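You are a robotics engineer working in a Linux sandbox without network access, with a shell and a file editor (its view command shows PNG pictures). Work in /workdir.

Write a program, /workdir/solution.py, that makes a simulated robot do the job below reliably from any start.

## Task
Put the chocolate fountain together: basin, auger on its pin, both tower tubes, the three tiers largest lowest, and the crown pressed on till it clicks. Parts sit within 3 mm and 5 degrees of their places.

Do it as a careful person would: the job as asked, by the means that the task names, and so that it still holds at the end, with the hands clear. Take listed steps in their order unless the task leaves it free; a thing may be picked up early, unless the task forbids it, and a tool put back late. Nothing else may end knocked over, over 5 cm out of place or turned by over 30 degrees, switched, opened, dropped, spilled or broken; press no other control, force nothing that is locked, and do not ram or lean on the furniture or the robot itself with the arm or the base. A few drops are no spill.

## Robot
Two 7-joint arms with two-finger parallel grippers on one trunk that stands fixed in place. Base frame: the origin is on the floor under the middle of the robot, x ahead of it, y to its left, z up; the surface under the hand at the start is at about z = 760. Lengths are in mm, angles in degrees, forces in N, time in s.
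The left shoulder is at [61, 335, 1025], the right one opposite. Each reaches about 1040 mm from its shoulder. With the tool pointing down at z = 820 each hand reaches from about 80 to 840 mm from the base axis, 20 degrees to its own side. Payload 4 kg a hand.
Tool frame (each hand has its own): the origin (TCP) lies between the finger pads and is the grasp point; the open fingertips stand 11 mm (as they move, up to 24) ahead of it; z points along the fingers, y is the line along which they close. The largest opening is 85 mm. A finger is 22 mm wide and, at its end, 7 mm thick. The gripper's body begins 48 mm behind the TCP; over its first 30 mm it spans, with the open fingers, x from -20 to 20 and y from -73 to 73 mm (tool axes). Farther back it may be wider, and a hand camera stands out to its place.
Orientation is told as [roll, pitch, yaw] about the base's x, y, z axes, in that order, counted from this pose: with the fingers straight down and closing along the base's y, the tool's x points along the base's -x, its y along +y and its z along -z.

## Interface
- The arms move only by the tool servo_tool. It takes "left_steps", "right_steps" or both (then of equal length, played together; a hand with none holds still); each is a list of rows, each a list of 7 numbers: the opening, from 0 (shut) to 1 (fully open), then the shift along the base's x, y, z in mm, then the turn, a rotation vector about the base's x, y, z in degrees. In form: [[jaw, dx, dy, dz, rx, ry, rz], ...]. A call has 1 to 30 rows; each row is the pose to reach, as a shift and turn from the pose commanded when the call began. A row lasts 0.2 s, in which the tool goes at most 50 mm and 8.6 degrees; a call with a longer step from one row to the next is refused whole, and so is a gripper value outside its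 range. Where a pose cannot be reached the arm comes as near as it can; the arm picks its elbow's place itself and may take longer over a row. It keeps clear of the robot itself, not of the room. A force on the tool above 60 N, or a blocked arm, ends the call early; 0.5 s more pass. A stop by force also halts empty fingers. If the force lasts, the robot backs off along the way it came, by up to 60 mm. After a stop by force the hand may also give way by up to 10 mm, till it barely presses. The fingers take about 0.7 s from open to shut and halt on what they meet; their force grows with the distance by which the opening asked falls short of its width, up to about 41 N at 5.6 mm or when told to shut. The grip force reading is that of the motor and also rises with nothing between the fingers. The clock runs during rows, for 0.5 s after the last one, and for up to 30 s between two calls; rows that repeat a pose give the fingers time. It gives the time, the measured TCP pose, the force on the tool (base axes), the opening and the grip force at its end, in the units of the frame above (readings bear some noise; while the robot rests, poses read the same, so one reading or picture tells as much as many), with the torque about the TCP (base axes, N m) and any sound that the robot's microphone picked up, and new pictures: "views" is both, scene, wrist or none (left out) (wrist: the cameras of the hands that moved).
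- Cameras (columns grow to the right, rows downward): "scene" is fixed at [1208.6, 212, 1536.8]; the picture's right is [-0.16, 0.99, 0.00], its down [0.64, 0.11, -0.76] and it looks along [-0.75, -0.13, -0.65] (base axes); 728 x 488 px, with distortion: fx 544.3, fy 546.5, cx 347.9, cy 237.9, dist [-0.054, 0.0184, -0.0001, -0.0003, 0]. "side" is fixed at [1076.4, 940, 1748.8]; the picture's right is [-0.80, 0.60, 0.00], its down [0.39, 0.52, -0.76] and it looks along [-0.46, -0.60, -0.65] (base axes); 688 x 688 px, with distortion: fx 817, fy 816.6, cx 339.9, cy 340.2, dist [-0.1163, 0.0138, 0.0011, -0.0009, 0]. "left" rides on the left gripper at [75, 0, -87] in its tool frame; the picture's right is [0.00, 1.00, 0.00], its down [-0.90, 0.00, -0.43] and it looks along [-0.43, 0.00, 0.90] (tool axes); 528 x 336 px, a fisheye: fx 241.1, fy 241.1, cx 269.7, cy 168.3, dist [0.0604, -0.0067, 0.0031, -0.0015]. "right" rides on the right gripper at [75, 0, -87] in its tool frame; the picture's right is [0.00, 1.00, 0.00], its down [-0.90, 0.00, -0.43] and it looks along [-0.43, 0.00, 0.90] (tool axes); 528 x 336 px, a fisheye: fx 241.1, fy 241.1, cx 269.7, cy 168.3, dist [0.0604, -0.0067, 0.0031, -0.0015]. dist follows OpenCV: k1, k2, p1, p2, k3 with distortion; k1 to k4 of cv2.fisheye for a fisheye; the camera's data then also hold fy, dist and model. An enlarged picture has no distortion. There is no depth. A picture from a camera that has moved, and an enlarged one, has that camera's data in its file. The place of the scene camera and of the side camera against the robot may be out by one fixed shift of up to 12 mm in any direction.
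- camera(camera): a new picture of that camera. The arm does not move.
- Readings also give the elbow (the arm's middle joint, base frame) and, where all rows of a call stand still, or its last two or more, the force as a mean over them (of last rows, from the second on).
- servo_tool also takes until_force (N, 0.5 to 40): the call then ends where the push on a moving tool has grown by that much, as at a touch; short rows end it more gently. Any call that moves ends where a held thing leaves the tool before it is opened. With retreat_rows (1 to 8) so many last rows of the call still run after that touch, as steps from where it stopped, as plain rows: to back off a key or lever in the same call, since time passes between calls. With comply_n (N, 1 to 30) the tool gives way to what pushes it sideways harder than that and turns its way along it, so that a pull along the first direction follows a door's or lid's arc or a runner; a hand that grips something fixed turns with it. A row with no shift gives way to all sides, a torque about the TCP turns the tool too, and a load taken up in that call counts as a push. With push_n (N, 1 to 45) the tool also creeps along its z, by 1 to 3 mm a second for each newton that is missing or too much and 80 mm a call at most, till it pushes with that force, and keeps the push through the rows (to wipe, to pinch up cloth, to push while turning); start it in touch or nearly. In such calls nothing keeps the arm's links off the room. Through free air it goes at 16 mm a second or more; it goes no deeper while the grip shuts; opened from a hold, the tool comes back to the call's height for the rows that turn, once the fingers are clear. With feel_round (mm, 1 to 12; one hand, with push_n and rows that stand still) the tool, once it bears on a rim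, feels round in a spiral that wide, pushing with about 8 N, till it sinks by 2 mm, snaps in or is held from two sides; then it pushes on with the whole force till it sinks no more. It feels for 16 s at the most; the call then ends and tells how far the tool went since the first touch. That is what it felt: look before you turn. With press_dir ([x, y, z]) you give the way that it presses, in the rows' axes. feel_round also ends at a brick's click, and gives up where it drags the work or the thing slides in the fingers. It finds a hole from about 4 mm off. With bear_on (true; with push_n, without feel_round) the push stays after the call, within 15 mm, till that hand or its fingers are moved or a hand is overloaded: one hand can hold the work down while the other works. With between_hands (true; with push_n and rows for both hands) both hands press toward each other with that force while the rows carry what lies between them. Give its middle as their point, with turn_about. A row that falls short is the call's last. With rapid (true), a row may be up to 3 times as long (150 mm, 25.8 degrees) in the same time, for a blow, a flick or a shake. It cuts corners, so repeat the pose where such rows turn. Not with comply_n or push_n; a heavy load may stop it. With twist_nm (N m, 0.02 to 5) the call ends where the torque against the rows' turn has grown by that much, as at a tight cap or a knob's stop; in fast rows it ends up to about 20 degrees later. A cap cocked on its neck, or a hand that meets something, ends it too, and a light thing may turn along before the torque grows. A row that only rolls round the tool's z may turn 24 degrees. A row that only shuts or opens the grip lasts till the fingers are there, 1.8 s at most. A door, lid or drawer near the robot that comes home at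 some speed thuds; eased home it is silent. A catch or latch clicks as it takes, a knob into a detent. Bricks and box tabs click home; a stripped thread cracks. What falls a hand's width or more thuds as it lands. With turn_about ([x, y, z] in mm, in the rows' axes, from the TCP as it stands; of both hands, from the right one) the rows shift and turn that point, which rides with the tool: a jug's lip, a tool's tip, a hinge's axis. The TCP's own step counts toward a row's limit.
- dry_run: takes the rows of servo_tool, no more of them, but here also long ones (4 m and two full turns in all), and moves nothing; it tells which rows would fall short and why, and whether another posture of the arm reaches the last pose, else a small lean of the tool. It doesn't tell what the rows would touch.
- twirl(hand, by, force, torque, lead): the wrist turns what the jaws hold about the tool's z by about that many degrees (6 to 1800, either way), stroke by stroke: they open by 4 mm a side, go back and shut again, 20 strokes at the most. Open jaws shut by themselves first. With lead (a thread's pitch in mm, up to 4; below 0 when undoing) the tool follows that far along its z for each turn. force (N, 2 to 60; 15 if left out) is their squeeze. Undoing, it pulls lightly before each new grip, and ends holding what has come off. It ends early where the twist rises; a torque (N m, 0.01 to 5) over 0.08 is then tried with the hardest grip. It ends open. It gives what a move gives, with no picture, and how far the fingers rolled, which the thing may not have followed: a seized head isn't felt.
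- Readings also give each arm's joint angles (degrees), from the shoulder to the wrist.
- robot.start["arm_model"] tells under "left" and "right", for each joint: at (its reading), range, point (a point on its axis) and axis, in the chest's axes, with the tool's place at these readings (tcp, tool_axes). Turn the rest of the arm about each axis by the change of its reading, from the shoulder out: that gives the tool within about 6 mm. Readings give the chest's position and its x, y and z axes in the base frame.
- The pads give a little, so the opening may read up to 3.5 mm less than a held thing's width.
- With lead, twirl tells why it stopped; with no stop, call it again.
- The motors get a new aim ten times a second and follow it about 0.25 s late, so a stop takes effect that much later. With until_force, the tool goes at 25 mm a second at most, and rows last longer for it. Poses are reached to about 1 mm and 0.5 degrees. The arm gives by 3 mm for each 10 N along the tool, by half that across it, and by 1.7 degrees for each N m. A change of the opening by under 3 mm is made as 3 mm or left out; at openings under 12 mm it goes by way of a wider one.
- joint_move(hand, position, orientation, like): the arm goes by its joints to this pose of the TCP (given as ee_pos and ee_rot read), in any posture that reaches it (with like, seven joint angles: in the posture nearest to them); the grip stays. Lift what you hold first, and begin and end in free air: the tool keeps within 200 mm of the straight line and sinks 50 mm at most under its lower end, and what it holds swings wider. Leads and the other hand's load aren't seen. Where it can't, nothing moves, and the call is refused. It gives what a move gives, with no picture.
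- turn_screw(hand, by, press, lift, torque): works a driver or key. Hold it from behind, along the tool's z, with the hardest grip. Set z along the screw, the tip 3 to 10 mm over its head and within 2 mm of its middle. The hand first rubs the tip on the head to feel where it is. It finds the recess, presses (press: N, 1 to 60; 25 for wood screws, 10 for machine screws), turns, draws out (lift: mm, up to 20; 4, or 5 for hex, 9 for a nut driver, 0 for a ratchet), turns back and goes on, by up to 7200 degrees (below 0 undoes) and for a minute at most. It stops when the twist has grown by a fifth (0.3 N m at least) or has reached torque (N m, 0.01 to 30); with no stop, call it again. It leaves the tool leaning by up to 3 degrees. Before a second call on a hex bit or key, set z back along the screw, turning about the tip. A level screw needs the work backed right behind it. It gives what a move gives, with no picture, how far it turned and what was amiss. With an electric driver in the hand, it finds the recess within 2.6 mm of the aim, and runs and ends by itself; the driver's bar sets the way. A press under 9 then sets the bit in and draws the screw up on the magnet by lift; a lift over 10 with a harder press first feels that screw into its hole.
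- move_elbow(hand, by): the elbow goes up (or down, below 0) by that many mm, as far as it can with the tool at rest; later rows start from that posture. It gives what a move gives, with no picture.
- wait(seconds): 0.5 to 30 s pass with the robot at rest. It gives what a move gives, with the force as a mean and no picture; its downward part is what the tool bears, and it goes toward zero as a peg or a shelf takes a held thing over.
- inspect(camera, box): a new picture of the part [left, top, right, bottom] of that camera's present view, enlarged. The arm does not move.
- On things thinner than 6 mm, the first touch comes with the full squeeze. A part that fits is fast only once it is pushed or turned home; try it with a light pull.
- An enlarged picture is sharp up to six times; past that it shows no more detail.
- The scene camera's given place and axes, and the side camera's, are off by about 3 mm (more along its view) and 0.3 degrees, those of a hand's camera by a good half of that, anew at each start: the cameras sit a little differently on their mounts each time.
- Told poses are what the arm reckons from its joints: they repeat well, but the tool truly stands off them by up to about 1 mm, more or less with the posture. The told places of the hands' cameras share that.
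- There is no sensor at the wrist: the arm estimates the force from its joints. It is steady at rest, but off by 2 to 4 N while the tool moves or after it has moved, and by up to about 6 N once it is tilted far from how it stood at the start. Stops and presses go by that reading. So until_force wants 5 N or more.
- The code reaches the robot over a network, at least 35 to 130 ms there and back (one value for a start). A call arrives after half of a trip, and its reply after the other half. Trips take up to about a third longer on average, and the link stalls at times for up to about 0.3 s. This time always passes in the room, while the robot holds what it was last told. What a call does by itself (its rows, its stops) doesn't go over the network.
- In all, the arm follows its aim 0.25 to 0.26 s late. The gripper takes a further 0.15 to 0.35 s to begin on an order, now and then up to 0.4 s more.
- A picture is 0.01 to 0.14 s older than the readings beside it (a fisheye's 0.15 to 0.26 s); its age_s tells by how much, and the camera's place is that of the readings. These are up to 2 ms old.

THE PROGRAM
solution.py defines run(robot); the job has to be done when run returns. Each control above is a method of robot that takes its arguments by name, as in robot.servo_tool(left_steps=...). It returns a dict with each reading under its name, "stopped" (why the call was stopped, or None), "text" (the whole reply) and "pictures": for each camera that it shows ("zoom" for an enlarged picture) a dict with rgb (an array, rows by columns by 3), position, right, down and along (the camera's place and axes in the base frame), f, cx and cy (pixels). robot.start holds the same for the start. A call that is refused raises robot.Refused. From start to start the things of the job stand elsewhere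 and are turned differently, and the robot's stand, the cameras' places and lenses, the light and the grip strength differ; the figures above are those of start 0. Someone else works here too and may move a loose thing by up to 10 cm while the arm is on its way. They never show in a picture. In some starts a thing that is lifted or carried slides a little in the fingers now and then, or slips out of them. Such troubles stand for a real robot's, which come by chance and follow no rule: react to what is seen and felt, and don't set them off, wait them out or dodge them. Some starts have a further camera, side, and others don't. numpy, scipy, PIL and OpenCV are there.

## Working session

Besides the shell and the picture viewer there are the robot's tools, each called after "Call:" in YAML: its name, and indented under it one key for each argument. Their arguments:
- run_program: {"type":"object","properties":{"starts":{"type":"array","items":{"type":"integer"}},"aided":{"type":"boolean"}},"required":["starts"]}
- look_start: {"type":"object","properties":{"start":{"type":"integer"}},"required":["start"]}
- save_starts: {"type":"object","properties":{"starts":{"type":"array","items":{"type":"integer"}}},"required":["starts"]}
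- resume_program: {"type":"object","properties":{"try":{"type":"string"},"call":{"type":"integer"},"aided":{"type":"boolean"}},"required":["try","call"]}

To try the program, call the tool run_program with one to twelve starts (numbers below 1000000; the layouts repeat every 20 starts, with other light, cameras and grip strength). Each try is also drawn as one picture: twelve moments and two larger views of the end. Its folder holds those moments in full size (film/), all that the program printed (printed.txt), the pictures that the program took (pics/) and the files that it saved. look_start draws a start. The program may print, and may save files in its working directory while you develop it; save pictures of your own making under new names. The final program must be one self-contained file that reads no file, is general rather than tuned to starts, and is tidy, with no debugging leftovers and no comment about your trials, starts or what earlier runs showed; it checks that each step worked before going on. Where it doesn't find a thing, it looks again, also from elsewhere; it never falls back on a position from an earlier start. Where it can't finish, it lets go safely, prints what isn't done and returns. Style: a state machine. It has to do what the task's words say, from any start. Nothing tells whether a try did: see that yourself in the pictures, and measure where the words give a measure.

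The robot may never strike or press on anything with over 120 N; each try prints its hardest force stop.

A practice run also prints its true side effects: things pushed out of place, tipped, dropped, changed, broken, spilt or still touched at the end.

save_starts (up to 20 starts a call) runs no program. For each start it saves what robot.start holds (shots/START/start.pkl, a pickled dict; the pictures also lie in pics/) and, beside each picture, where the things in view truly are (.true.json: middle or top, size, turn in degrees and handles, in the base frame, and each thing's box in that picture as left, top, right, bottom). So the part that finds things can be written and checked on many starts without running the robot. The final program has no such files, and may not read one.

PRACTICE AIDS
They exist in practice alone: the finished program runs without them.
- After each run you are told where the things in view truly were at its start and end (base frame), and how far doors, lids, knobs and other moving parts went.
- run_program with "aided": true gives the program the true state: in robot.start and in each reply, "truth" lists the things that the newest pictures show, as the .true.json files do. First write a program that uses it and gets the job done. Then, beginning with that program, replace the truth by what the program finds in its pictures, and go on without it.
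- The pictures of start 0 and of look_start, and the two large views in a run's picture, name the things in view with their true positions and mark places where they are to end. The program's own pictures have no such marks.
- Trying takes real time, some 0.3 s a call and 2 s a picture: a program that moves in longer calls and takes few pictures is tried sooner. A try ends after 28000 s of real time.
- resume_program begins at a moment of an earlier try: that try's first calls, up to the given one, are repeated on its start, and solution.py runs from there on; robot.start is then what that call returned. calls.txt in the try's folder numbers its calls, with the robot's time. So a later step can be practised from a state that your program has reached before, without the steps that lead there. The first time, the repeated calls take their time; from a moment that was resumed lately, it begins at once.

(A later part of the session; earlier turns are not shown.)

Call:
run_program:
  starts: [73,77,78,79,80,82,83,86,90,91]
  aided: true

```text
start 73: the program ran to its end; ended at 1309 s after 704 calls; force stops 0; side effects: none; picture: runs/019_start73/film.png
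truly, at the start (base frame, mm): fountain basin middle [469.0, 332.0, 778.0], turned -79.0 degrees; auger middle [527.0, -75.0, 842.0], turned -97.0 degrees; wide tower tube middle [498.0, -313.0, 798.0], turned 47.0 degrees; large fountain tier middle [444.0, 542.0, 779.0], turned -10.0 degrees; narrow tower tube middle [417.0, -383.0, 804.0], turned 1.0 degrees; medium fountain tier middle [413.0, -81.0, 780.0], turned -88.0 degrees; small fountain tier middle [383.0, -190.0, 777.0], turned -1.0 degrees; fountain crown middle [401.0, -313.0, 771.0], turned 179.0 degrees; spray bottle trigger middle [678.0, -358.0, 985.0], turned to -0.0 degrees (shut 0.0, open 20.0); spray bottle middle [660.0, -390.0, 895.0], turned -120.0 degrees; chocolate fountain base middle [455.0, 70.0, 802.0], turned -90.0 degrees; drying stand middle [519.0, -135.0, 773.0], turned -97.0 degrees; brown tape roll middle [645.0, -20.0, 772.0], turned 110.0 degrees; clear tape roll middle [660.0, -150.0, 772.0], turned 110.0 degrees; turntable plate middle [712.0, 220.0, 871.0], turned to -0.0 degrees (shut 0.0, open 360.0); sponge middle [800.0, -300.0, 776.0]
truly, at the end (base frame, mm): fountain basin middle [455.0, 70.0, 828.0], turned -139.0 degrees; auger middle [455.0, 70.0, 896.0], turned -90.0 degrees; wide tower tube middle [456.0, 70.0, 851.0], turned 61.0 degrees; large fountain tier middle [456.0, 70.0, 866.0], turned -6.0 degrees; narrow tower tube middle [455.0, 70.0, 919.0], turned 107.0 degrees; medium fountain tier middle [455.0, 71.0, 906.0], turned -89.0 degrees; small fountain tier middle [455.0, 70.0, 933.0], turned -22.0 degrees; fountain crown middle [455.0, 70.0, 963.0], turned 150.0 degrees
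truly, parts that move: spray bottle trigger turns from 0 (shut) to 20 (open) degrees: -0 at the start, -0 to -0 on the way, -0 at the end; turntable plate turns from 0 (shut) to 360 (open) degrees: -0 at the start, -0 to -0 on the way, -0 at the end
narrow tube: it sits badly in the fingers
large tier: stopped in row 7 (left hand): the held thing left the tool; the commanded pose is now the measured one
small tier: it is no longer where it was
The fountain is together.
calls 704 time 1308.6 cpu 96 MB 329

start 77: the program ran to its end; ended at 808 s after 446 calls; force stops 0; side effects: none; picture: runs/019_start77/film.png
truly, at the start (base frame, mm): fountain basin middle [482.0, 335.0, 778.0], turned -127.0 degrees; auger middle [504.0, -54.0, 842.0], turned -83.0 degrees; wide tower tube middle [358.0, -319.0, 798.0], turned -169.0 degrees; large fountain tier middle [462.0, 600.0, 779.0], turned 107.0 degrees; narrow tower tube middle [352.0, -141.0, 804.0], turned -154.0 degrees; medium fountain tier middle [373.0, -36.0, 780.0], turned 59.0 degrees; small fountain tier middle [357.0, -224.0, 777.0], turned -173.0 degrees; fountain crown middle [506.0, -293.0, 771.0], turned -147.0 degrees; chocolate fountain base middle [455.0, 120.0, 802.0], turned -90.0 degrees; spray bottle trigger middle [678.0, -308.0, 985.0], turned to -0.0 degrees (shut 0.0, open 20.0); turntable plate middle [712.0, 270.0, 871.0], turned to -0.0 degrees (shut 0.0, open 360.0); brown tape roll middle [645.0, 30.0, 772.0], turned 110.0 degrees; spray bottle middle [660.0, -340.0, 895.0], turned -120.0 degrees; drying stand middle [511.0, -114.0, 773.0], turned -83.0 degrees; cake turntable middle [712.0, 270.0, 807.0], turned 90.0 degrees; clear tape roll middle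 [660.0, -100.0, 772.0], turned 110.0 degrees
truly, at the end (base frame, mm): fountain basin middle [455.0, 120.0, 828.0], turned 180.0 degrees; auger middle [454.0, 119.0, 896.0], turned -89.0 degrees; wide tower tube middle [455.0, 120.0, 851.0], turned -166.0 degrees; large fountain tier middle [456.0, 120.0, 866.0], turned 77.0 degrees; narrow tower tube middle [455.0, 120.0, 919.0], turned 162.0 degrees; medium fountain tier middle [455.0, 120.0, 906.0], turned 44.0 degrees; small fountain tier middle [455.0, 120.0, 933.0], turned 127.0 degrees; fountain crown middle [455.0, 120.0, 963.0], turned -107.0 degrees
truly, parts that move: spray bottle trigger turns from 0 (shut) to 20 (open) degrees: -0 at the start, -0 to -0 on the way, -0 at the end; turntable plate turns from 0 (shut) to 360 (open) degrees: -0 at the start, -0 to -0 on the way, -0 at the end
The fountain is together.
calls 446 time 807.6 cpu 54 MB 309

start 78: the program ran to its end; ended at 1741 s after 858 calls; force stops 0; side effects: none; picture: runs/019_start78/film.png
truly, at the start (base frame, mm): fountain basin middle [365.0, 296.0, 778.0], turned -68.0 degrees; auger middle [420.0, -80.0, 842.0], turned -90.0 degrees; wide tower tube middle [453.0, -267.0, 798.0], turned 62.0 degrees; large fountain tier middle [338.0, 498.0, 779.0], turned -178.0 degrees; narrow tower tube middle [394.0, -166.0, 816.0], turned -55.0 degrees; medium fountain tier middle [288.0, -78.0, 780.0], turned 11.0 degrees; small fountain tier middle [305.0, -197.0, 777.0], turned 92.0 degrees; fountain crown middle [328.0, -293.0, 771.0], turned -22.0 degrees; spray bottle trigger middle [578.0, -358.0, 985.0], turned to -0.0 degrees (shut 0.0, open 20.0); spray bottle middle [560.0, -390.0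, 895.0], turned -120.0 degrees; turntable plate middle [612.0, 220.0, 871.0], turned to -0.0 degrees (shut 0.0, open 360.0); chocolate fountain base middle [355.0, 70.0, 802.0], turned -90.0 degrees; clear tape roll middle [560.0, -150.0, 772.0], turned 110.0 degrees; drying stand middle [420.0, -140.0, 773.0], turned -90.0 degrees; cake turntable middle [612.0, 220.0, 807.0], turned 90.0 degrees; brown tape roll middle [545.0, -20.0, 772.0], turned 110.0 degrees
truly, at the end (base frame, mm): fountain basin middle [356.0, 70.0, 828.0], turned -112.0 degrees; auger middle [355.0, 70.0, 896.0], turned -91.0 degrees; wide tower tube middle [355.0, 70.0, 851.0], turned 132.0 degrees; large fountain tier middle [356.0, 70.0, 866.0], turned 152.0 degrees; narrow tower tube middle [355.0, 70.0, 919.0], turned -41.0 degrees; medium fountain tier middle [355.0, 70.0, 906.0], turned 21.0 degrees; small fountain tier middle [353.0, -133.0, 777.0], turned 45.0 degrees; fountain crown middle [328.0, -293.0, 771.0], turned -22.0 degrees; spray bottle trigger middle [578.0, -358.0, 985.0], turned to -0.0 degrees (shut 0.0, open 20.0); spray bottle middle [560.0, -390.0, 895.0], turned -120.0 degrees; tape hub middle [565.0, 485.0, 781.0], turned 120.0 degrees; sprinkles pouch middle [623.0, 587.0, 835.0], turned 128.0 degrees
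truly, parts that move: spray bottle trigger turns from 0 (shut) to 20 (open) degrees: -0 at the start, -0 to -0 on the way, -0 at the end; turntable plate turns from 0 (shut) to 360 (open) degrees: -0 at the start, -0 to -0 on the way, -0 at the end
wide tube: stopped in row 3 (right hand): the held thing left the tool; the commanded pose is now the measured one
wide tube: stopped in row 4 (right hand): the held thing left the tool; the commanded pose is now the measured one
small tier: stopped in row 5 (right hand): the held thing left the tool; the commanded pose is now the measured one
small tier: it is nowhere to be seen
small tier: it is nowhere to be seen
small tier: it is nowhere to be seen
small tier: it is nowhere to be seen
Not done: small tier, crown
calls 858 time 1740.8 cpu 157 MB 329

start 79: the program ran to its end; ended at 736 s after 443 calls; force stops 0; side effects: none; picture: runs/019_start79/film.png
truly, at the start (base frame, mm): fountain basin middle [424.0, 152.0, 778.0], turned -86.0 degrees; auger middle [465.0, -175.0, 842.0], turned -93.0 degrees; wide tower tube middle [462.0, -235.0, 810.0], turned -93.0 degrees; large fountain tier middle [420.0, 351.0, 779.0], turned -46.0 degrees; narrow tower tube middle [511.0, -361.0, 804.0], turned -79.0 degrees; medium fountain tier middle [362.0, -195.0, 780.0], turned -87.0 degrees; small fountain tier middle [361.0, -312.0, 777.0], turned -82.0 degrees; fountain crown middle [424.0, -450.0, 771.0], turned -83.0 degrees; spray bottle trigger middle [629.0, -458.0, 985.0], turned to -0.0 degrees (shut 0.0, open 20.0); turntable plate middle [662.0, 120.0, 871.0], turned to -0.0 degrees (shut 0.0, open 360.0); spray bottle middle [610.0, -490.0, 895.0], turned -120.0 degrees; chocolate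 fountain base middle [405.0, -30.0, 802.0], turned -90.0 degrees; brown tape roll middle [595.0, -120.0, 772.0], turned 110.0 degrees; cake turntable middle [662.0, 120.0, 807.0], turned 90.0 degrees; drying stand middle [462.0, -235.0, 773.0], turned -93.0 degrees; clear tape roll middle [610.0, -250.0, 772.0], turned 110.0 degrees
truly, at the end (base frame, mm): fountain basin middle [405.0, -29.0, 828.0], turned -131.0 degrees; auger middle [405.0, -30.0, 896.0], turned -90.0 degrees; wide tower tube middle [406.0, -30.0, 851.0], turned -78.0 degrees; large fountain tier middle [405.0, -30.0, 866.0], turned -45.0 degrees; narrow tower tube middle [405.0, -30.0, 919.0], turned -4.0 degrees; medium fountain tier middle [405.0, -30.0, 906.0], turned -102.0 degrees; small fountain tier middle [406.0, -30.0, 933.0], turned -82.0 degrees; fountain crown middle [405.0, -30.0, 963.0], turned -37.0 degrees; spray bottle trigger middle [629.0, -458.0, 985.0], turned to -0.0 degrees (shut 0.0, open 20.0); bucket lid middle [456.0, 903.0, 1038.0], turned 90.0 degrees; spray bottle middle [610.0, -490.0, 895.0], turned -120.0 degrees
truly, parts that move: spray bottle trigger turns from 0 (shut) to 20 (open) degrees: -0 at the start, -0 to -0 on the way, -0 at the end; turntable plate turns from 0 (shut) to 360 (open) degrees: -0 at the start, -0 to -0 on the way, -0 at the end
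The fountain is together.
calls 443 time 736.3 cpu 53 MB 318

start 80: the program ran to its end; ended at 1624 s after 791 calls; force stops 0; side effects: cf small on the floor; picture: runs/019_start80/film.png
truly, at the start (base frame, mm): fountain basin middle [534.0, 308.0, 778.0], turned -83.0 degrees; auger middle [568.0, -77.0, 842.0], turned -85.0 degrees; wide tower tube middle [520.0, -178.0, 798.0], turned -122.0 degrees; large fountain tier middle [565.0, 526.0, 779.0], turned -62.0 degrees; narrow tower tube middle [503.0, -376.0, 804.0], turned 84.0 degrees; medium fountain tier middle [463.0, -74.0, 780.0], turned -86.0 degrees; small fountain tier middle [572.0, -293.0, 777.0], turned -89.0 degrees; fountain crown middle [425.0, -242.0, 771.0], turned -155.0 degrees; chocolate fountain base middle [505.0, 70.0, 802.0], turned -90.0 degrees; spray bottle trigger middle [728.0, -358.0, 985.0], turned to -0.0 degrees (shut 0.0, open 20.0); turntable plate middle [762.0, 220.0, 871.0], turned to -0.0 degrees (shut 0.0, open 360.0); brown tape roll middle [695.0, -20.0, 772.0], turned 110.0 degrees; drying stand middle [573.0, -136.0, 773.0], turned -85.0 degrees; cake turntable middle [762.0, 220.0, 807.0], turned 90.0 degrees; spray bottle middle [710.0, -390.0, 895.0], turned -120.0 degrees; clear tape roll middle [710.0, -150.0, 772.0], turned 110.0 degrees
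truly, at the end (base frame, mm): fountain basin middle [505.0, 70.0, 828.0], turned -128.0 degrees; auger middle [504.0, 70.0, 896.0], turned -91.0 degrees; wide tower tube middle [505.0, 71.0, 851.0], turned -62.0 degrees; large fountain tier middle [504.0, 71.0, 866.0], turned -79.0 degrees; narrow tower tube middle [505.0, 71.0, 919.0], turned 168.0 degrees; medium fountain tier middle [505.0, 72.0, 906.0], turned -86.0 degrees; small fountain tier middle [406.0, -502.0, 17.0], turned -2.0 degrees; fountain crown middle [425.0, -242.0, 771.0], turned -155.0 degrees
truly, parts that move: spray bottle trigger turns from 0 (shut) to 20 (open) degrees: -0 at the start, -0 to -0 on the way, -0 at the end; turntable plate turns from 0 (shut) to 360 (open) degrees: -0 at the start, -0 to -0 on the way, -0 at the end
large tier: stopped in row 3 (left hand): the held thing left the tool; the commanded pose is now the measured one
large tier: stopped in row 7 (left hand): the held thing left the tool; the commanded pose is now the measured one
small tier: stopped in row 8 (right hand): the held thing left the tool; the commanded pose is now the measured one
small tier: it is nowhere to be seen
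small tier: it is nowhere to be seen
small tier: it is nowhere to be seen
small tier: it is nowhere to be seen
Not done: small tier, crown
calls 791 time 1623.4 cpu 122 MB 332

start 82: the program ran to its end; ended at 971 s after 530 calls; force stops 0; side effects: none; picture: runs/019_start82/film.png
truly, at the start (base frame, mm): fountain basin middle [419.0, 262.0, 778.0], turned 159.0 degrees; auger middle [474.0, -67.0, 842.0], turned -91.0 degrees; wide tower tube middle [500.0, -261.0, 798.0], turned -2.0 degrees; large fountain tier middle [397.0, 539.0, 779.0], turned -17.0 degrees; narrow tower tube middle [338.0, -282.0, 804.0], turned -12.0 degrees; medium fountain tier middle [345.0, -90.0, 780.0], turned -90.0 degrees; small fountain tier middle [342.0, -201.0, 777.0], turned -83.0 degrees; fountain crown middle [440.0, -381.0, 771.0], turned 169.0 degrees; spray bottle trigger middle [628.0, -358.0, 985.0], turned to -0.0 degrees (shut 0.0, open 20.0); chocolate fountain base middle [405.0, 70.0, 802.0], turned -90.0 degrees; turntable plate middle [662.0, 220.0, 871.0], turned to -0.0 degrees (shut 0.0, open 360.0); spray bottle middle [610.0, -390.0, 895.0], turned -120.0 degrees; brown tape roll middle [595.0, -20.0, 772.0], turned 110.0 degrees; cake turntable middle [662.0, 220.0, 807.0], turned 90.0 degrees; drying stand middle [473.0, -127.0, 773.0], turned -91.0 degrees; clear tape roll middle [610.0, -150.0, 772.0], turned 110.0 degrees
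truly, at the end (base frame, mm): fountain basin middle [405.0, 70.0, 828.0], turned 129.0 degrees; auger middle [405.0, 70.0, 896.0], turned -94.0 degrees; wide tower tube middle [405.0, 70.0, 851.0], turned 29.0 degrees; large fountain tier middle [406.0, 70.0, 866.0], turned -44.0 degrees; narrow tower tube middle [405.0, 70.0, 919.0], turned -27.0 degrees; medium fountain tier middle [406.0, 71.0, 906.0], turned -90.0 degrees; small fountain tier middle [405.0, 71.0, 933.0], turned -128.0 degrees; fountain crown middle [405.0, 70.0, 963.0], turned -100.0 degrees; spray bottle trigger middle [628.0, -358.0, 985.0], turned to -0.0 degrees (shut 0.0, open 20.0); spray bottle middle [610.0, -390.0, 895.0], turned -120.0 degrees
truly, parts that move: spray bottle trigger turns from 0 (shut) to 20 (open) degrees: -0 at the start, -0 to -0 on the way, -0 at the end; turntable plate turns from 0 (shut) to 360 (open) degrees: -0 at the start, -0 to -0 on the way, -0 at the end
large tier: stopped in row 5 (left hand): the held thing left the tool; the commanded pose is now the measured one
The fountain is together.
calls 530 time 970.9 cpu 69 MB 311

start 83: the program ran to its end; ended at 799 s after 448 calls; force stops 0; side effects: none; picture: runs/019_start83/film.png
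truly, at the start (base frame, mm): fountain basin middle [477.0, 244.0, 778.0], turned -107.0 degrees; auger middle [505.0, -121.0, 842.0], turned -80.0 degrees; wide tower tube middle [516.0, -294.0, 798.0], turned -87.0 degrees; large fountain tier middle [428.0, 538.0, 779.0], turned -147.0 degrees; narrow tower tube middle [457.0, -409.0, 804.0], turned 149.0 degrees; medium fountain tier middle [390.0, -131.0, 780.0], turned 81.0 degrees; small fountain tier middle [411.0, -257.0, 777.0], turned -93.0 degrees; fountain crown middle [374.0, -390.0, 771.0], turned 14.0 degrees; chocolate fountain base middle [455.0, 20.0, 802.0], turned -90.0 degrees; spray bottle trigger middle [678.0, -408.0, 985.0], turned to -0.0 degrees (shut 0.0, open 20.0); spray bottle middle [660.0, -440.0, 895.0], turned -120.0 degrees; drying stand middle [515.0, -180.0, 773.0], turned -80.0 degrees; clear tape roll middle [660.0, -200.0, 772.0], turned 110.0 degrees; brown tape roll middle [645.0, -70.0, 772.0], turned 110.0 degrees; turntable plate middle [712.0, 170.0, 871.0], turned to -0.0 degrees (shut 0.0, open 360.0); cake turntable middle [712.0, 170.0, 807.0], turned 90.0 degrees
truly, at the end (base frame, mm): fountain basin middle [455.0, 21.0, 828.0], turned -150.0 degrees; auger middle [455.0, 20.0, 896.0], turned -90.0 degrees; wide tower tube middle [455.0, 21.0, 851.0], turned -75.0 degrees; large fountain tier middle [455.0, 22.0, 866.0], turned -165.0 degrees; narrow tower tube middle [455.0, 21.0, 919.0], turned -109.0 degrees; medium fountain tier middle [455.0, 21.0, 906.0], turned 80.0 degrees; small fountain tier middle [456.0, 21.0, 933.0], turned -123.0 degrees; fountain crown middle [455.0, 21.0, 963.0], turned -1.0 degrees; spray bottle trigger middle [678.0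, -408.0, 985.0], turned to -0.0 degrees (shut 0.0, open 20.0)
truly, parts that move: spray bottle trigger turns from 0 (shut) to 20 (open) degrees: -0 at the start, -0 to -0 on the way, -0 at the end; turntable plate turns from 0 (shut) to 360 (open) degrees: -0 at the start, -0 to -0 on the way, -0 at the end
The fountain is together.
calls 448 time 799.4 cpu 54 MB 319

start 86: the program ran to its end; ended at 940 s after 528 calls; force stops 0; side effects: none; picture: runs/019_start86/film.png
truly, at the start (base frame, mm): fountain basin middle [468.0, 211.0, 778.0], turned -179.0 degrees; auger middle [476.0, -155.0, 842.0], turned -94.0 degrees; wide tower tube middle [471.0, -214.0, 810.0], turned -94.0 degrees; large fountain tier middle [428.0, 404.0, 779.0], turned -102.0 degrees; narrow tower tube middle [481.0, -297.0, 816.0], turned -58.0 degrees; medium fountain tier middle [360.0, -130.0, 780.0], turned -90.0 degrees; small fountain tier middle [349.0, -244.0, 777.0], turned -121.0 degrees; fountain crown middle [423.0, -382.0, 771.0], turned 91.0 degrees; spray bottle trigger middle [628.0, -408.0, 985.0], turned to -0.0 degrees (shut 0.0, open 20.0); spray bottle middle [610.0, -440.0, 895.0], turned -120.0 degrees; turntable plate middle [662.0, 170.0, 871.0], turned to -0.0 degrees (shut 0.0, open 360.0); sponge middle [750.0, -350.0, 776.0]; clear tape roll middle [610.0, -200.0, 772.0], turned 110.0 degrees; drying stand middle [471.0, -214.0, 773.0], turned -94.0 degrees; chocolate fountain base middle [405.0, 20.0, 802.0], turned -90.0 degrees; cake turntable middle [662.0, 170.0, 807.0], turned 90.0 degrees
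truly, at the end (base frame, mm): fountain basin middle [405.0, 20.0, 828.0], turned 136.0 degrees; auger middle [405.0, 20.0, 896.0], turned -95.0 degrees; wide tower tube middle [405.0, 19.0, 851.0], turned -34.0 degrees; large fountain tier middle [406.0, 19.0, 866.0], turned -117.0 degrees; narrow tower tube middle [405.0, 20.0, 919.0], turned 17.0 degrees; medium fountain tier middle [405.0, 19.0, 906.0], turned -89.0 degrees; small fountain tier middle [404.0, 20.0, 933.0], turned -76.0 degrees; fountain crown middle [405.0, 20.0, 963.0], turned -179.0 degrees; spray bottle trigger middle [628.0, -408.0, 985.0], turned to -0.0 degrees (shut 0.0, open 20.0); spray bottle middle [610.0, -440.0, 895.0], turned -120.0 degrees; bucket lid middle [456.0, 953.0, 1038.0], turned 90.0 degrees
truly, parts that move: spray bottle trigger turns from 0 (shut) to 20 (open) degrees: -0 at the start, -0 to -0 on the way, -0 at the end; turntable plate turns from 0 (shut) to 360 (open) degrees: -0 at the start, -0 to -0 on the way, -0 at the end
basin: it is no longer where it was
The fountain is together.
calls 528 time 939.8 cpu 79 MB 321

start 90: the program ran to its end; ended at 1568 s after 692 calls; force stops 0; side effects: none; picture: runs/019_start90/film.png
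truly, at the start (base frame, mm): fountain basin middle [478.0, 162.0, 778.0], turned -170.0 degrees; auger middle [552.0, -176.0, 842.0], turned -90.0 degrees; wide tower tube middle [537.0, -400.0, 798.0], turned -140.0 degrees; large fountain tier middle [563.0, 365.0, 779.0], turned 151.0 degrees; narrow tower tube middle [660.0, -343.0, 777.0], turned -109.0 degrees; medium fountain tier middle [438.0, -182.0, 780.0], turned -93.0 degrees; small fountain tier middle [436.0, -313.0, 777.0], turned -93.0 degrees; fountain crown middle [458.0, -489.0, 771.0], turned -111.0 degrees; spray bottle trigger middle [728.0, -458.0, 985.0], turned to -0.0 degrees (shut 0.0, open 20.0); chocolate fountain base middle [505.0, -30.0, 802.0], turned -90.0 degrees; spray bottle middle [710.0, -490.0, 895.0], turned -120.0 degrees; turntable plate middle [762.0, 120.0, 871.0], turned to -0.0 degrees (shut 0.0, open 360.0); drying stand middle [553.0, -236.0, 773.0], turned -90.0 degrees; cake turntable middle [762.0, 120.0, 807.0], turned 90.0 degrees
truly, at the end (base frame, mm): fountain basin middle [504.0, -30.0, 828.0], turned -153.0 degrees; auger middle [555.0, -111.0, 771.0], turned 115.0 degrees; wide tower tube middle [537.0, -400.0, 798.0], turned -140.0 degrees; large fountain tier middle [563.0, 365.0, 779.0], turned 151.0 degrees; narrow tower tube middle [660.0, -343.0, 777.0], turned -109.0 degrees; medium fountain tier middle [438.0, -182.0, 780.0], turned -93.0 degrees; small fountain tier middle [436.0, -313.0, 777.0], turned -93.0 degrees; fountain crown middle [458.0, -489.0, 771.0], turned -111.0 degrees; bucket lid middle [556.0, 903.0, 1038.0], turned 90.0 degrees; pink tape roll middle [182.0, 826.0, 752.0], turned 0.0 degrees
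truly, parts that move: spray bottle trigger turns from 0 (shut) to 20 (open) degrees: -0 at the start, -0 to -0 on the way, -0 at the end; turntable plate turns from 0 (shut) to 360 (open) degrees: -0 at the start, -0 to -0 on the way, -0 at the end
basin: stopped in row 3 (left hand): the held thing left the tool; the commanded pose is now the measured one
auger: it stops 13 mm short of its seat
auger: the fingers met something on their way down to it
auger: it is nowhere to be seen
auger: the fingers met something on their way down to it
auger: the fingers met something on their way down to it
Not done: auger, wide tube, narrow tube, large tier, medium tier, small tier, crown
calls 692 time 1567.9 cpu 232 MB 346

start 91: the program ran to its end; ended at 847 s after 446 calls; force stops 0; side effects: none; picture: runs/019_start91/film.png
truly, at the start (base frame, mm): fountain basin middle [578.0, 325.0, 778.0], turned -97.0 degrees; auger middle [618.0, -49.0, 842.0], turned -91.0 degrees; wide tower tube middle [617.0, -109.0, 810.0], turned -91.0 degrees; large fountain tier middle [574.0, 530.0, 779.0], turned 103.0 degrees; narrow tower tube middle [616.0, -169.0, 816.0], turned -91.0 degrees; medium fountain tier middle [602.0, -352.0, 780.0], turned -161.0 degrees; small fountain tier middle [531.0, -197.0, 777.0], turned -93.0 degrees; fountain crown middle [479.0, -312.0, 771.0], turned 49.0 degrees; chocolate fountain base middle [555.0, 70.0, 802.0], turned -90.0 degrees; turntable plate middle [812.0, 220.0, 871.0], turned to -0.0 degrees (shut 0.0, open 360.0); cake turntable middle [812.0, 220.0, 807.0], turned 90.0 degrees; drying stand middle [617.0, -109.0, 773.0], turned -91.0 degrees; spray bottle trigger middle [778.0, -358.0, 985.0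], turned to -0.0 degrees (shut 0.0, open 20.0); brown tape roll middle [745.0, -20.0, 772.0], turned 110.0 degrees
truly, at the end (base frame, mm): fountain basin middle [555.0, 70.0, 828.0], turned -142.0 degrees; auger middle [554.0, 70.0, 896.0], turned -91.0 degrees; wide tower tube middle [555.0, 70.0, 851.0], turned -47.0 degrees; large fountain tier middle [556.0, 70.0, 866.0], turned 87.0 degrees; narrow tower tube middle [555.0, 70.0, 919.0], turned -46.0 degrees; medium fountain tier middle [556.0, 70.0, 906.0], turned -164.0 degrees; small fountain tier middle [556.0, 70.0, 933.0], turned -123.0 degrees; fountain crown middle [555.0, 70.0, 963.0], turned 0.0 degrees
truly, parts that move: turntable plate turns from 0 (shut) to 360 (open) degrees: -0 at the start, -0 to -0 on the way, -0 at the end; spray bottle trigger turns from 0 (shut) to 20 (open) degrees: -0 at the start, -0 to -0 on the way, -0 at the end
The fountain is together.
calls 446 time 847.1 cpu 57 MB 317
```

```bash
cd /workdir; for s in 73 78 80 82 90; do echo == $s; grep -n -B3 -A3 "#.*left the tool" runs/019_start$s/log.txt | grep -v still_there | cut -c1-200; done
```

```text
== 73
83:   #399 servo_tool [448.4, 329.9, 1013.8] F [-2.7, 1.2, 2.6] w 0.0 ['heard: thud', 'stopped in row 7 (left hand): the held thing left the tool']
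84-large tier: stopped in row 7 (left hand): the held thing left the tool; the commanded pose is now the measured one
85-recover large tier t=731.0 #399
86-survey large tier t=736.1 #403
== 78
41:   #227 servo_tool [451.9, -275.9, 878.8] F [-1.2, -1.6, -2.1] w 0.0 ['stopped in row 3 (right hand): the held thing left the tool']
42-wide tube: stopped in row 3 (right hand): the held thing left the tool; the commanded pose is now the measured one
43-recover wide tube t=452.1 #227
44-survey wide tube t=457.6 #231
--
59:   #325 servo_tool [456.4, -277.2, 968.9] F [-1.4, -2.3, -2.0] w 22.5 ['heard: thud', 'stopped in row 4 (right hand): the held thing left the tool']
60-wide tube: stopped in row 4 (right hand): the held thing left the tool; the commanded pose is now the measured one
61-recover wide tube t=664.0 #325
62-survey wide tube t=669.4 #329
--
120:   #573 servo_tool [330.1, -62.5, 1012.2] F [0.4, -2.7, -0.6] w 0.0 ['heard: thud', 'stopped in row 5 (right hand): the held thing left the tool']
121-small tier: stopped in row 5 (right hand): the held thing left the tool; the commanded pose is now the measured one
122-recover small tier t=1118.9 #573
123-survey small tier t=1124.0 #577
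== 80
65:   #294 servo_tool [563.4, 533.6, 825.0] F [2.0, -1.3, 1.5] w 33.2 ['stopped in row 3 (left hand): the held thing left the tool']
66-large tier: stopped in row 3 (left hand): the held thing left the tool; the commanded pose is now the measured one
67-recover large tier t=575.4 #294
68-survey large tier t=581.8 #298
--
82:   #379 servo_tool [561.1, 538.1, 990.4] F [1.6, -0.9, -0.2] w 3.6 ['heard: thud', 'stopped in row 7 (left hand): the held thing left the tool']
83-large tier: stopped in row 7 (left hand): the held thing left the tool; the commanded pose is now the measured one
84-recover large tier t=764.5 #379
85-survey large tier t=769.8 #383
--
119:   #540 servo_tool [527.1, -43.2, 1009.0] F [-1.3, 1.5, -0.1] w 0.0 ['heard: thud', 'stopped in row 8 (right hand): the held thing left the tool']
120-small tier: stopped in row 8 (right hand): the held thing left the tool; the commanded pose is now the measured one
121-recover small tier t=1054.1 #540
122-   #541 wait [526.8, -43.0, 1008.9] F [-1.3, 1.8, -0.3] w 0.0 ['heard: thud, thud']
== 82
63:   #296 servo_tool [398.1, 402.5, 996.7] F [-1.4, 1.4, -2.4] w 18.8 ['heard: thud', 'stopped in row 5 (left hand): the held thing left the tool']
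64-large tier: stopped in row 5 (left hand): the held thing left the tool; the commanded pose is now the measured one
65-recover large tier t=545.5 #296
66-survey large tier t=550.6 #300
== 90
20:   #143 servo_tool [478.5, 161.4, 828.0] F [0.6, -1.1, -1.6] w 0.0 ['stopped in row 3 (left hand): the held thing left the tool']
21-basin: stopped in row 3 (left hand): the held thing left the tool; the commanded pose is now the measured one
22-recover basin t=304.7 #143
23-survey basin t=310.4 #147
```

View /workdir/runs/019_start78/film.png

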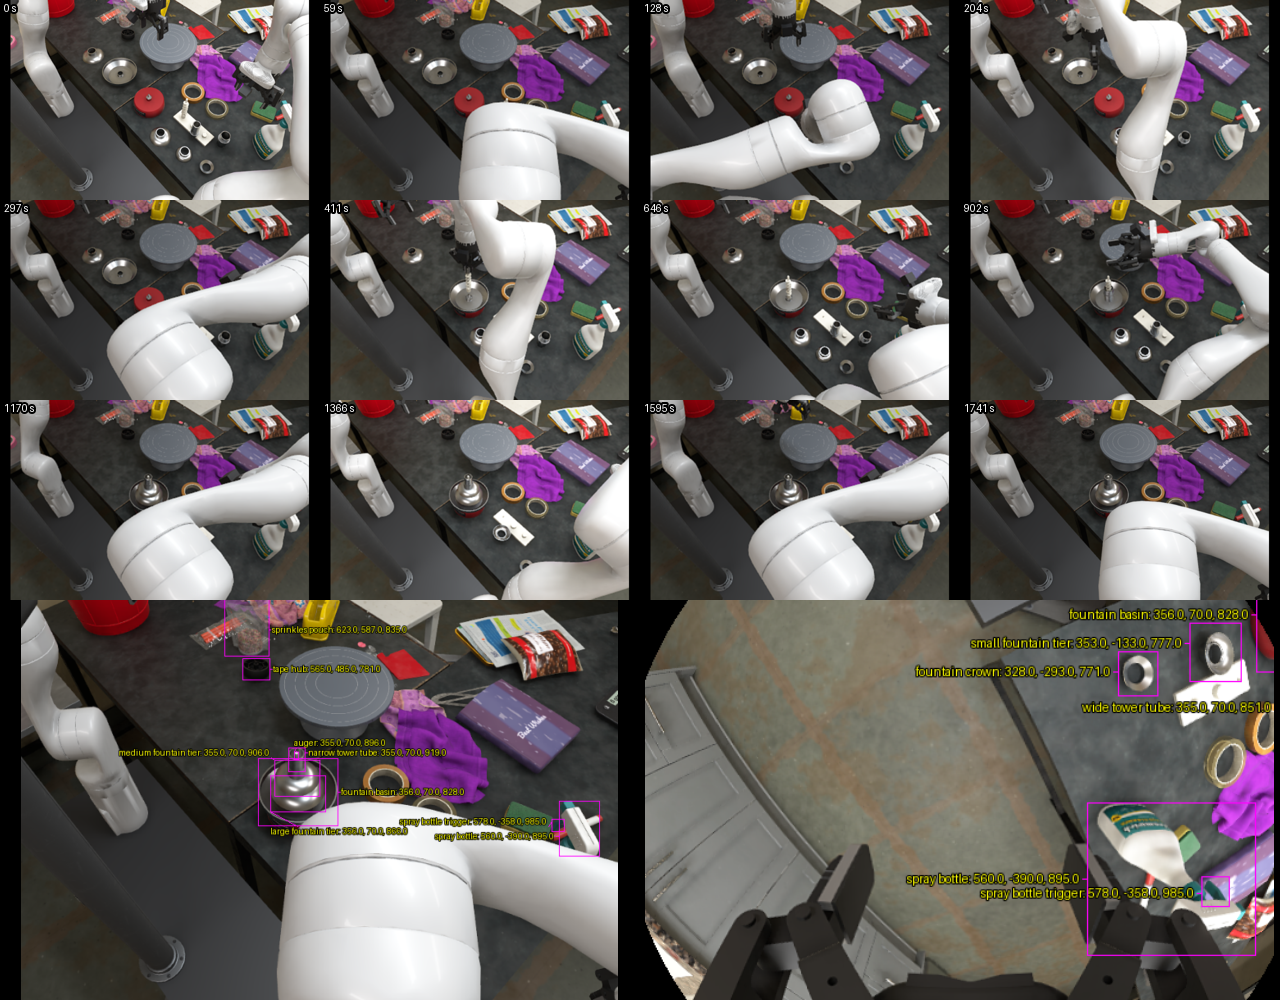

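```bash
cd /workdir; for s in 73 77 78 79 80 82 83 86 90 91; do echo == $s $(grep calibrate runs/019_start$s/log.txt | awk '{print $NF}') $(grep -E "(check_grip|verify) auger" runs/019_start$s/log.txt | sed 's/.*dyaw=//' ) $(grep -E "still_there auger" runs/019_start$s/log.txt | sed 's/.*dyaw=/s/' | head -3); done; sed -n 20,110p runs/019_start90/log.txt | cut -c1-210
```

```text
== 73 0.2 0.1 -0.1 0.1 1.6 s1.3 s2.0 s1.4
== 77 0.1 -0.1 -0.5 -0.4 0.7 s0.2 s0.7 s-0.2
== 78 -0.0 -0.2 0.6 0.4 -0.5 s1.8 s1.7 s0.9
== 79 -0.0 0.1 0.4 0.4 0.9 s1.1 s2.0 s1.5
== 80 -0.0 0.1 0.8 0.7 2.0 s0.5 s0.5 s1.0
== 82 -0.0 0.1 4.3 4.1 3.3 s3.4 s3.6 s4.5
== 83 -0.1 -1.0 1.0 0.9 1.5 s1.4 s1.0 s1.2
== 86 0.1 -0.0 5.4 5.5 4.4 s3.8 s3.9 s5.0
== 90 -0.0 0.1 -27.7 -27.8 -29.8 -29.7 -28.9 -29.3 s-25.9 s-25.8 s-25.5
== 91 -1.4 -0.1 -0.4 -0.6 0.8 s0.0 s-0.2 s-0.2
   #143 servo_tool [478.5, 161.4, 828.0] F [0.6, -1.1, -1.6] w 0.0 ['stopped in row 3 (left hand): the held thing left the tool']
basin: stopped in row 3 (left hand): the held thing left the tool; the commanded pose is now the measured one
recover basin t=304.7 #143
survey basin t=310.4 #147
   find_base chocolate f m=0.75 mid=[506.58 -29.28 800.22] tilt=0.0 moved=[ 0.58  0.72 -1.78] err=[ 1.58  0.72 -1.78] ttilt=0
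   measure wide tower  m=0.65 mid=[ 539.21 -400.78  797.99] tilt=0.0 err=[ 2.21 -0.78 -0.01] ttilt=0
   measure fountain ba m=0.88 mid=[478.47 160.89 778.14] tilt=0.0 err=[ 0.47 -0.11  0.14] ttilt=0
   measure large fount m=0.72 mid=[563.21 365.08 778.72] tilt=0.0 err=[ 0.21  0.08 -0.28] ttilt=0
   measure medium foun m=0.32 mid=[562.52 366.21 780.66] tilt=0.0
   measure auger m=0.53 mid=[ 553.73 -176.12  841.77] tilt=0.0 err=[ 1.73 -0.12 -0.23] ttilt=0 dyaw=-26.0
   measure fountain cr m=0.71 mid=[ 458.96 -490.21  771.15] tilt=0.0 err=[ 0.96 -1.21  0.15] ttilt=0
   measure medium foun m=0.66 mid=[ 439.76 -182.5   780.34] tilt=0.0 err=[ 1.76 -0.5   0.34] ttilt=0
   measure small fount m=0.42 mid=[ 438.61 -180.72  777.82] tilt=0.0
   measure small fount m=0.75 mid=[ 437.08 -314.11  777.39] tilt=0.0 err=[ 1.08 -1.11  0.39] ttilt=0
   measure narrow towe m=0.45 mid=[ 660.89 -344.84  777.91] tilt=93.0 err=[ 0.89 -1.84  0.91] ttilt=93
approach basin t=477.4 #222
   plan left (31, 4, 0, 0, 0) 53.0  [  2.  44. -30. 104.  31.  41.  40.] [ 23.  51. -30.  74.  26.  62.  18.] 0 17
   still_there fountain ba m=0.89 mid=[478.08 161.51 777.65] tilt=0.0 moved=[-0.39  0.62 -0.48] err=[ 0.08  0.51 -0.35] ttilt=0
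   still_there fountain ba m=0.83 mid=[478.46 161.18 777.86] tilt=0.0 moved=[ 0.38 -0.33  0.21] err=[ 0.46  0.18 -0.14] ttilt=0
   still_there fountain ba m=0.85 mid=[478.75 161.26 777.88] tilt=0.0 moved=[0.29 0.08 0.02] err=[ 0.75  0.26 -0.12] ttilt=0
   check_tower chocolate f m=0.34 mid=[506.15 -31.1  801.7 ] tilt=0.0 moved=[-0.43 -1.82 -0.3 ] err=[ 1.15 -1.1  -0.3 ] ttilt=0
   check_grip fountain ba m=0.73 mid=[506.91 -29.28 887.56] tilt=0.1 moved=[ 0.33  0.29 -0.12] err=[ 0.91 -0.28 -0.44] ttilt=0
   check_grip fountain ba m=0.73 mid=[506.91 -29.28 887.58] tilt=0.1 moved=[-0.97  5.07  1.  ] err=[ 0.91 -0.28 -0.42] ttilt=0
   #251 servo_tool [505.7, -29.7, 839.1] F [-0.9, -1.8, 0.7] w 30.4 ['stopped in row 7 (left hand): touch']
   lowered -0.3 [ 27.2  48.7 -22.2  75.1  19.   59.6  23.3]
   verify fountain ba m=0.87 mid=[505.55 -29.75 827.73] tilt=0.1 moved=[-1.02 -0.47 -0.27] err=[ 0.55  0.25 -0.27] ttilt=0
approach auger t=532.2 #260
   plan right (8, 122, 0, 0, 0) 30.0  [  0.  38. -29.  82.  19.  65.  17.] [ 17.  38. -31.  72.  19.  76.  27.] 0 1
   still_there auger m=0.52 mid=[ 554.38 -175.29  841.64] tilt=0.0 moved=[ 0.65  0.83 -0.13] err=[ 2.38  0.71 -0.36] ttilt=0 dyaw=-25.9
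   still_there auger m=0.59 mid=[ 554.19 -175.18  841.45] tilt=0.0 moved=[-0.19  0.11 -0.2 ] err=[ 2.19  0.82 -0.55] ttilt=0 dyaw=-25.8
   still_there auger m=0.54 mid=[ 554.33 -174.56  841.23] tilt=0.0 moved=[ 0.14  0.62 -0.21] err=[ 2.33  1.44 -0.77] ttilt=0 dyaw=-25.5
   check_tower fountain ba m=0.68 mid=[505.89 -30.07 828.  ] tilt=0.1 moved=[ 0.34 -0.33  0.27] err=[ 0.89 -0.07 -0.  ] ttilt=0
   check_grip auger m=0.65 mid=[508.07 -30.53 940.49] tilt=0.9 moved=[ 0.46 -0.68 -0.14] err=[ 1.07  1.47 -0.51] ttilt=0 dyaw=-27.7
   check_grip auger m=0.65 mid=[507.99 -30.76 939.96] tilt=0.9 moved=[ 6.24 20.35 -5.38] err=[ 0.99  1.24 -1.04] ttilt=0 dyaw=-27.8
   #289 servo_tool [507.0, -29.3, 988.6] F [-0.6, -1.3, 1.9] w 7.7 ['stopped in row 4 (right hand): touch']
   #291 servo_tool [506.5, -28.1, 988.8] F [1.0, -2.7, 7.4] w 7.7 ['the right tool went since the first touch: [0.2, 1.1, 0.0]']
   #292 servo_tool [507.2, -27.3, 988.8] F [0.5, -1.5, 0.2] w 7.7 ['stopped in row 2 (right hand): touch']
   #294 servo_tool [506.8, -26.0, 988.9] F [-1.5, -1.7, 8.9] w 7.7 ['the right tool went since the first touch: [0.2, 1.3, 0.0]']
   #295 servo_tool [507.3, -25.0, 988.7] F [-1.7, -0.3, 1.5] w 7.7 ['stopped in row 2 (right hand): touch']
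   lowered 44.1 [ 16.9  36.1 -32.7  66.2  17.9  81.7  28.1]
   check_tower fountain ba m=0.67 mid=[505.89 -30.02 828.07] tilt=0.1 moved=[ 0.33 -0.28  0.34] err=[ 0.89 -0.02  0.07] ttilt=0
   check_grip auger m=0.64 mid=[505.98 -27.51 940.9 ] tilt=2.1 moved=[-0.22 -1.81  0.31] err=[ 0.98  1.49 -1.1 ] ttilt=1 dyaw=-29.8
   check_grip auger m=0.66 mid=[505.88 -27.85 940.13] tilt=2.1 moved=[ 5.51 19.2  -5.08] err=[ 0.88  1.15 -1.87] ttilt=1 dyaw=-29.7
   #306 servo_tool [507.0, -31.0, 988.8] F [-0.5, 0.1, 1.3] w 7.7 ['stopped in row 4 (right hand): touch']
   #308 servo_tool [507.3, -29.9, 988.7] F [-0.2, -2.7, 8.5] w 7.7 ['the right tool went since the first touch: [0.0, 1.1, 0.0]']
   #309 servo_tool [507.2, -29.5, 988.9] F [-0.1, -0.3, 1.1] w 7.7 ['stopped in row 2 (right hand): touch']
   #311 servo_tool [506.8, -28.3, 988.9] F [0.2, -1.3, 7.3] w 7.7 ['the right tool went since the first touch: [0.0, 1.0, 0.0]']
   #312 servo_tool [506.7, -28.0, 989.1] F [1.2, -0.8, 0.2] w 7.7 ['stopped in row 2 (right hand): touch']
   lowered 45.4 [ 15.2  35.3 -32.9  67.7  16.   79.8  34.3]
   check_tower fountain ba m=0.68 mid=[505.9  -30.15 827.98] tilt=0.1 moved=[ 0.34 -0.4   0.25] err=[ 0.9  -0.15 -0.02] ttilt=0
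   check_grip auger m=0.61 mid=[505.11 -27.4  938.6 ] tilt=1.4 moved=[-0.42 -0.9  -2.51] err=[ 1.11  1.6  -0.4 ] ttilt=1 dyaw=-28.9
   check_grip auger m=0.62 mid=[505.01 -27.88 937.33] tilt=1.5 moved=[ 3.38 20.26 -8.42] err=[ 1.01  1.12 -1.67] ttilt=1 dyaw=-29.3
   #323 servo_tool [506.7, -31.1, 991.6] F [0.1, -0.5, 1.3] w 7.7 ['stopped in row 4 (right hand): touch']
   #325 servo_tool [506.5, -30.4, 990.4] F [-1.5, -1.0, 7.8] w 7.7 ['the right tool went since the first touch: [-0.2, 0.9, -0.8]']
   #326 servo_tool [507.1, -30.3, 990.3] F [-0.4, 0.2, 0.2] w 7.7 ['stopped in row 2 (right hand): touch']
   #328 servo_tool [507.1, -28.3, 989.4] F [-0.9, -1.8, 9.0] w 7.7 ['the right tool went since the first touch: [0.3, 1.4, -1.0]']
   #329 servo_tool [507.7, -27.1, 989.2] F [-0.2, -0.5, 1.9] w 7.7 ['stopped in row 2 (right hand): touch']
auger: it stops 13 mm short of its seat
recover auger t=711.7 #330
   #337 servo_tool [555.1, -174.2, 920.2] F [-0.3, -1.8, 1.0] w 7.7 ['stopped in row 6 (right hand): touch']
survey auger t=724.2 #340
   find_base fountain ba m=0.82 mid=[507.01 -28.9  826.4 ] tilt=0.0 moved=[ 1.01  1.1  -1.6 ] err=[ 2.01  1.1  -1.6 ] ttilt=0
   measure wide tower  m=0.66 mid=[ 539.49 -400.55  797.89] tilt=0.0 err=[ 2.49 -0.55 -0.11] ttilt=0
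   measure large fount m=0.72 mid=[563.59 365.   778.73] tilt=0.0 err=[ 0.59 -0.   -0.27] ttilt=0
   measure medium foun m=0.33 mid=[562.9  366.17 780.7 ] tilt=0.0
   measure fountain cr m=0.71 mid=[ 459.24 -490.48  771.1 ] tilt=0.0 err=[ 1.24 -1.48  0.1 ] ttilt=0
   measure medium foun m=0.35 mid=[ 436.96 -315.88  780.03] tilt=0.0
   measure small fount m=0.77 mid=[ 437.01 -313.87  777.5 ] tilt=0.0 err=[ 1.01 -0.87  0.5 ] ttilt=0
   measure narrow towe m=0.25 mid=[ 439.14 -184.83  816.  ] tilt=0.0
   measure medium foun m=0.76 mid=[ 439.24 -182.12  780.16] tilt=0.0 err=[ 1.24 -0.12  0.16] ttilt=0
   measure narrow towe m=0.43 mid=[ 660.82 -344.83  777.92] tilt=93.0 err=[ 0.82 -1.83  0.92] ttilt=93
   measure auger m=0.53 mid=[ 557.03 -109.72  771.56] tilt=89.6 err=[2.03 1.28 0.56] ttilt=90 dyaw=-0.0
approach auger t=914.1 #415
   plan right (8, 134, 90, 0, 8) 18.0 ASIDE [421.65 161.26 760.  ] [ 12.  58. -27.  68.  26.  60. -15.] [  74.   73.  -21.   80.   99.  107. -150.] 263 271
   still_there auger m=0.58 mid=[ 558.06 -110.07  771.52] tilt=89.6 moved=[ 1.03 -0.35 -0.05] err=[3.06 0.93 0.52] ttilt=90 dyaw=0.2
   still_there auger m=0.64 mid=[ 557.79 -109.62  771.43] tilt=89.6 moved=[-0.26  0.45 -0.09] err=[2.79 1.38 0.43] ttilt=90 dyaw=0.2
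   #426 servo_tool [618.9, -84.9, 801.2] F [-0.3, -1.4, 0.2] w 18.0 ['stopped in row 5 (right hand): touch']
auger: the fingers met something on their way down to it
recover auger t=944.6 #426
survey auger t=946.9 #427
   find_base fountain ba m=0.82 mid=[505.4  -29.59 826.38] tilt=0.0 moved=[-0.6   0.41 -1.62] err=[ 1.4   0.41 -1.62] ttilt=0
   measure wide tower  m=0.66 mid=[ 539.71 -400.48  797.97] tilt=0.0 err=[ 2.71 -0.48 -0.03] ttilt=0
   measure large fount m=0.73 mid=[563.44 364.89 778.73] tilt=0.0 err=[ 0.44 -0.11 -0.27] ttilt=0
   measure medium foun m=0.32 mid=[562.74 366.04 780.69] tilt=0.0
   measure medium foun m=0.66 mid=[ 439.49 -182.58  780.26] tilt=0.0 err=[ 1.49 -0.58  0.26] ttilt=0
   measure small fount m=0.44 mid=[ 438.35 -180.74  777.81] tilt=0.0
   measure small fount m=0.75 mid=[ 437.11 -313.93  777.47] tilt=0.0 err=[ 1.11 -0.93  0.47] ttilt=0
   measure fountain cr m=0.71 mid=[ 458.82 -490.47  771.22] tilt=0.0 err=[ 0.82 -1.47  0.22] ttilt=0
   measure narrow towe m=0.44 mid=[ 660.96 -344.72  777.9 ] tilt=93.1 err=[ 0.96 -1.72  0.9 ] ttilt=93
   search_tower auger m=0.19 mid=[507.91 -33.26 904.79] tilt=1.2 moved=[ 2.51 -3.68  8.79]
auger: it is nowhere to be seen
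```

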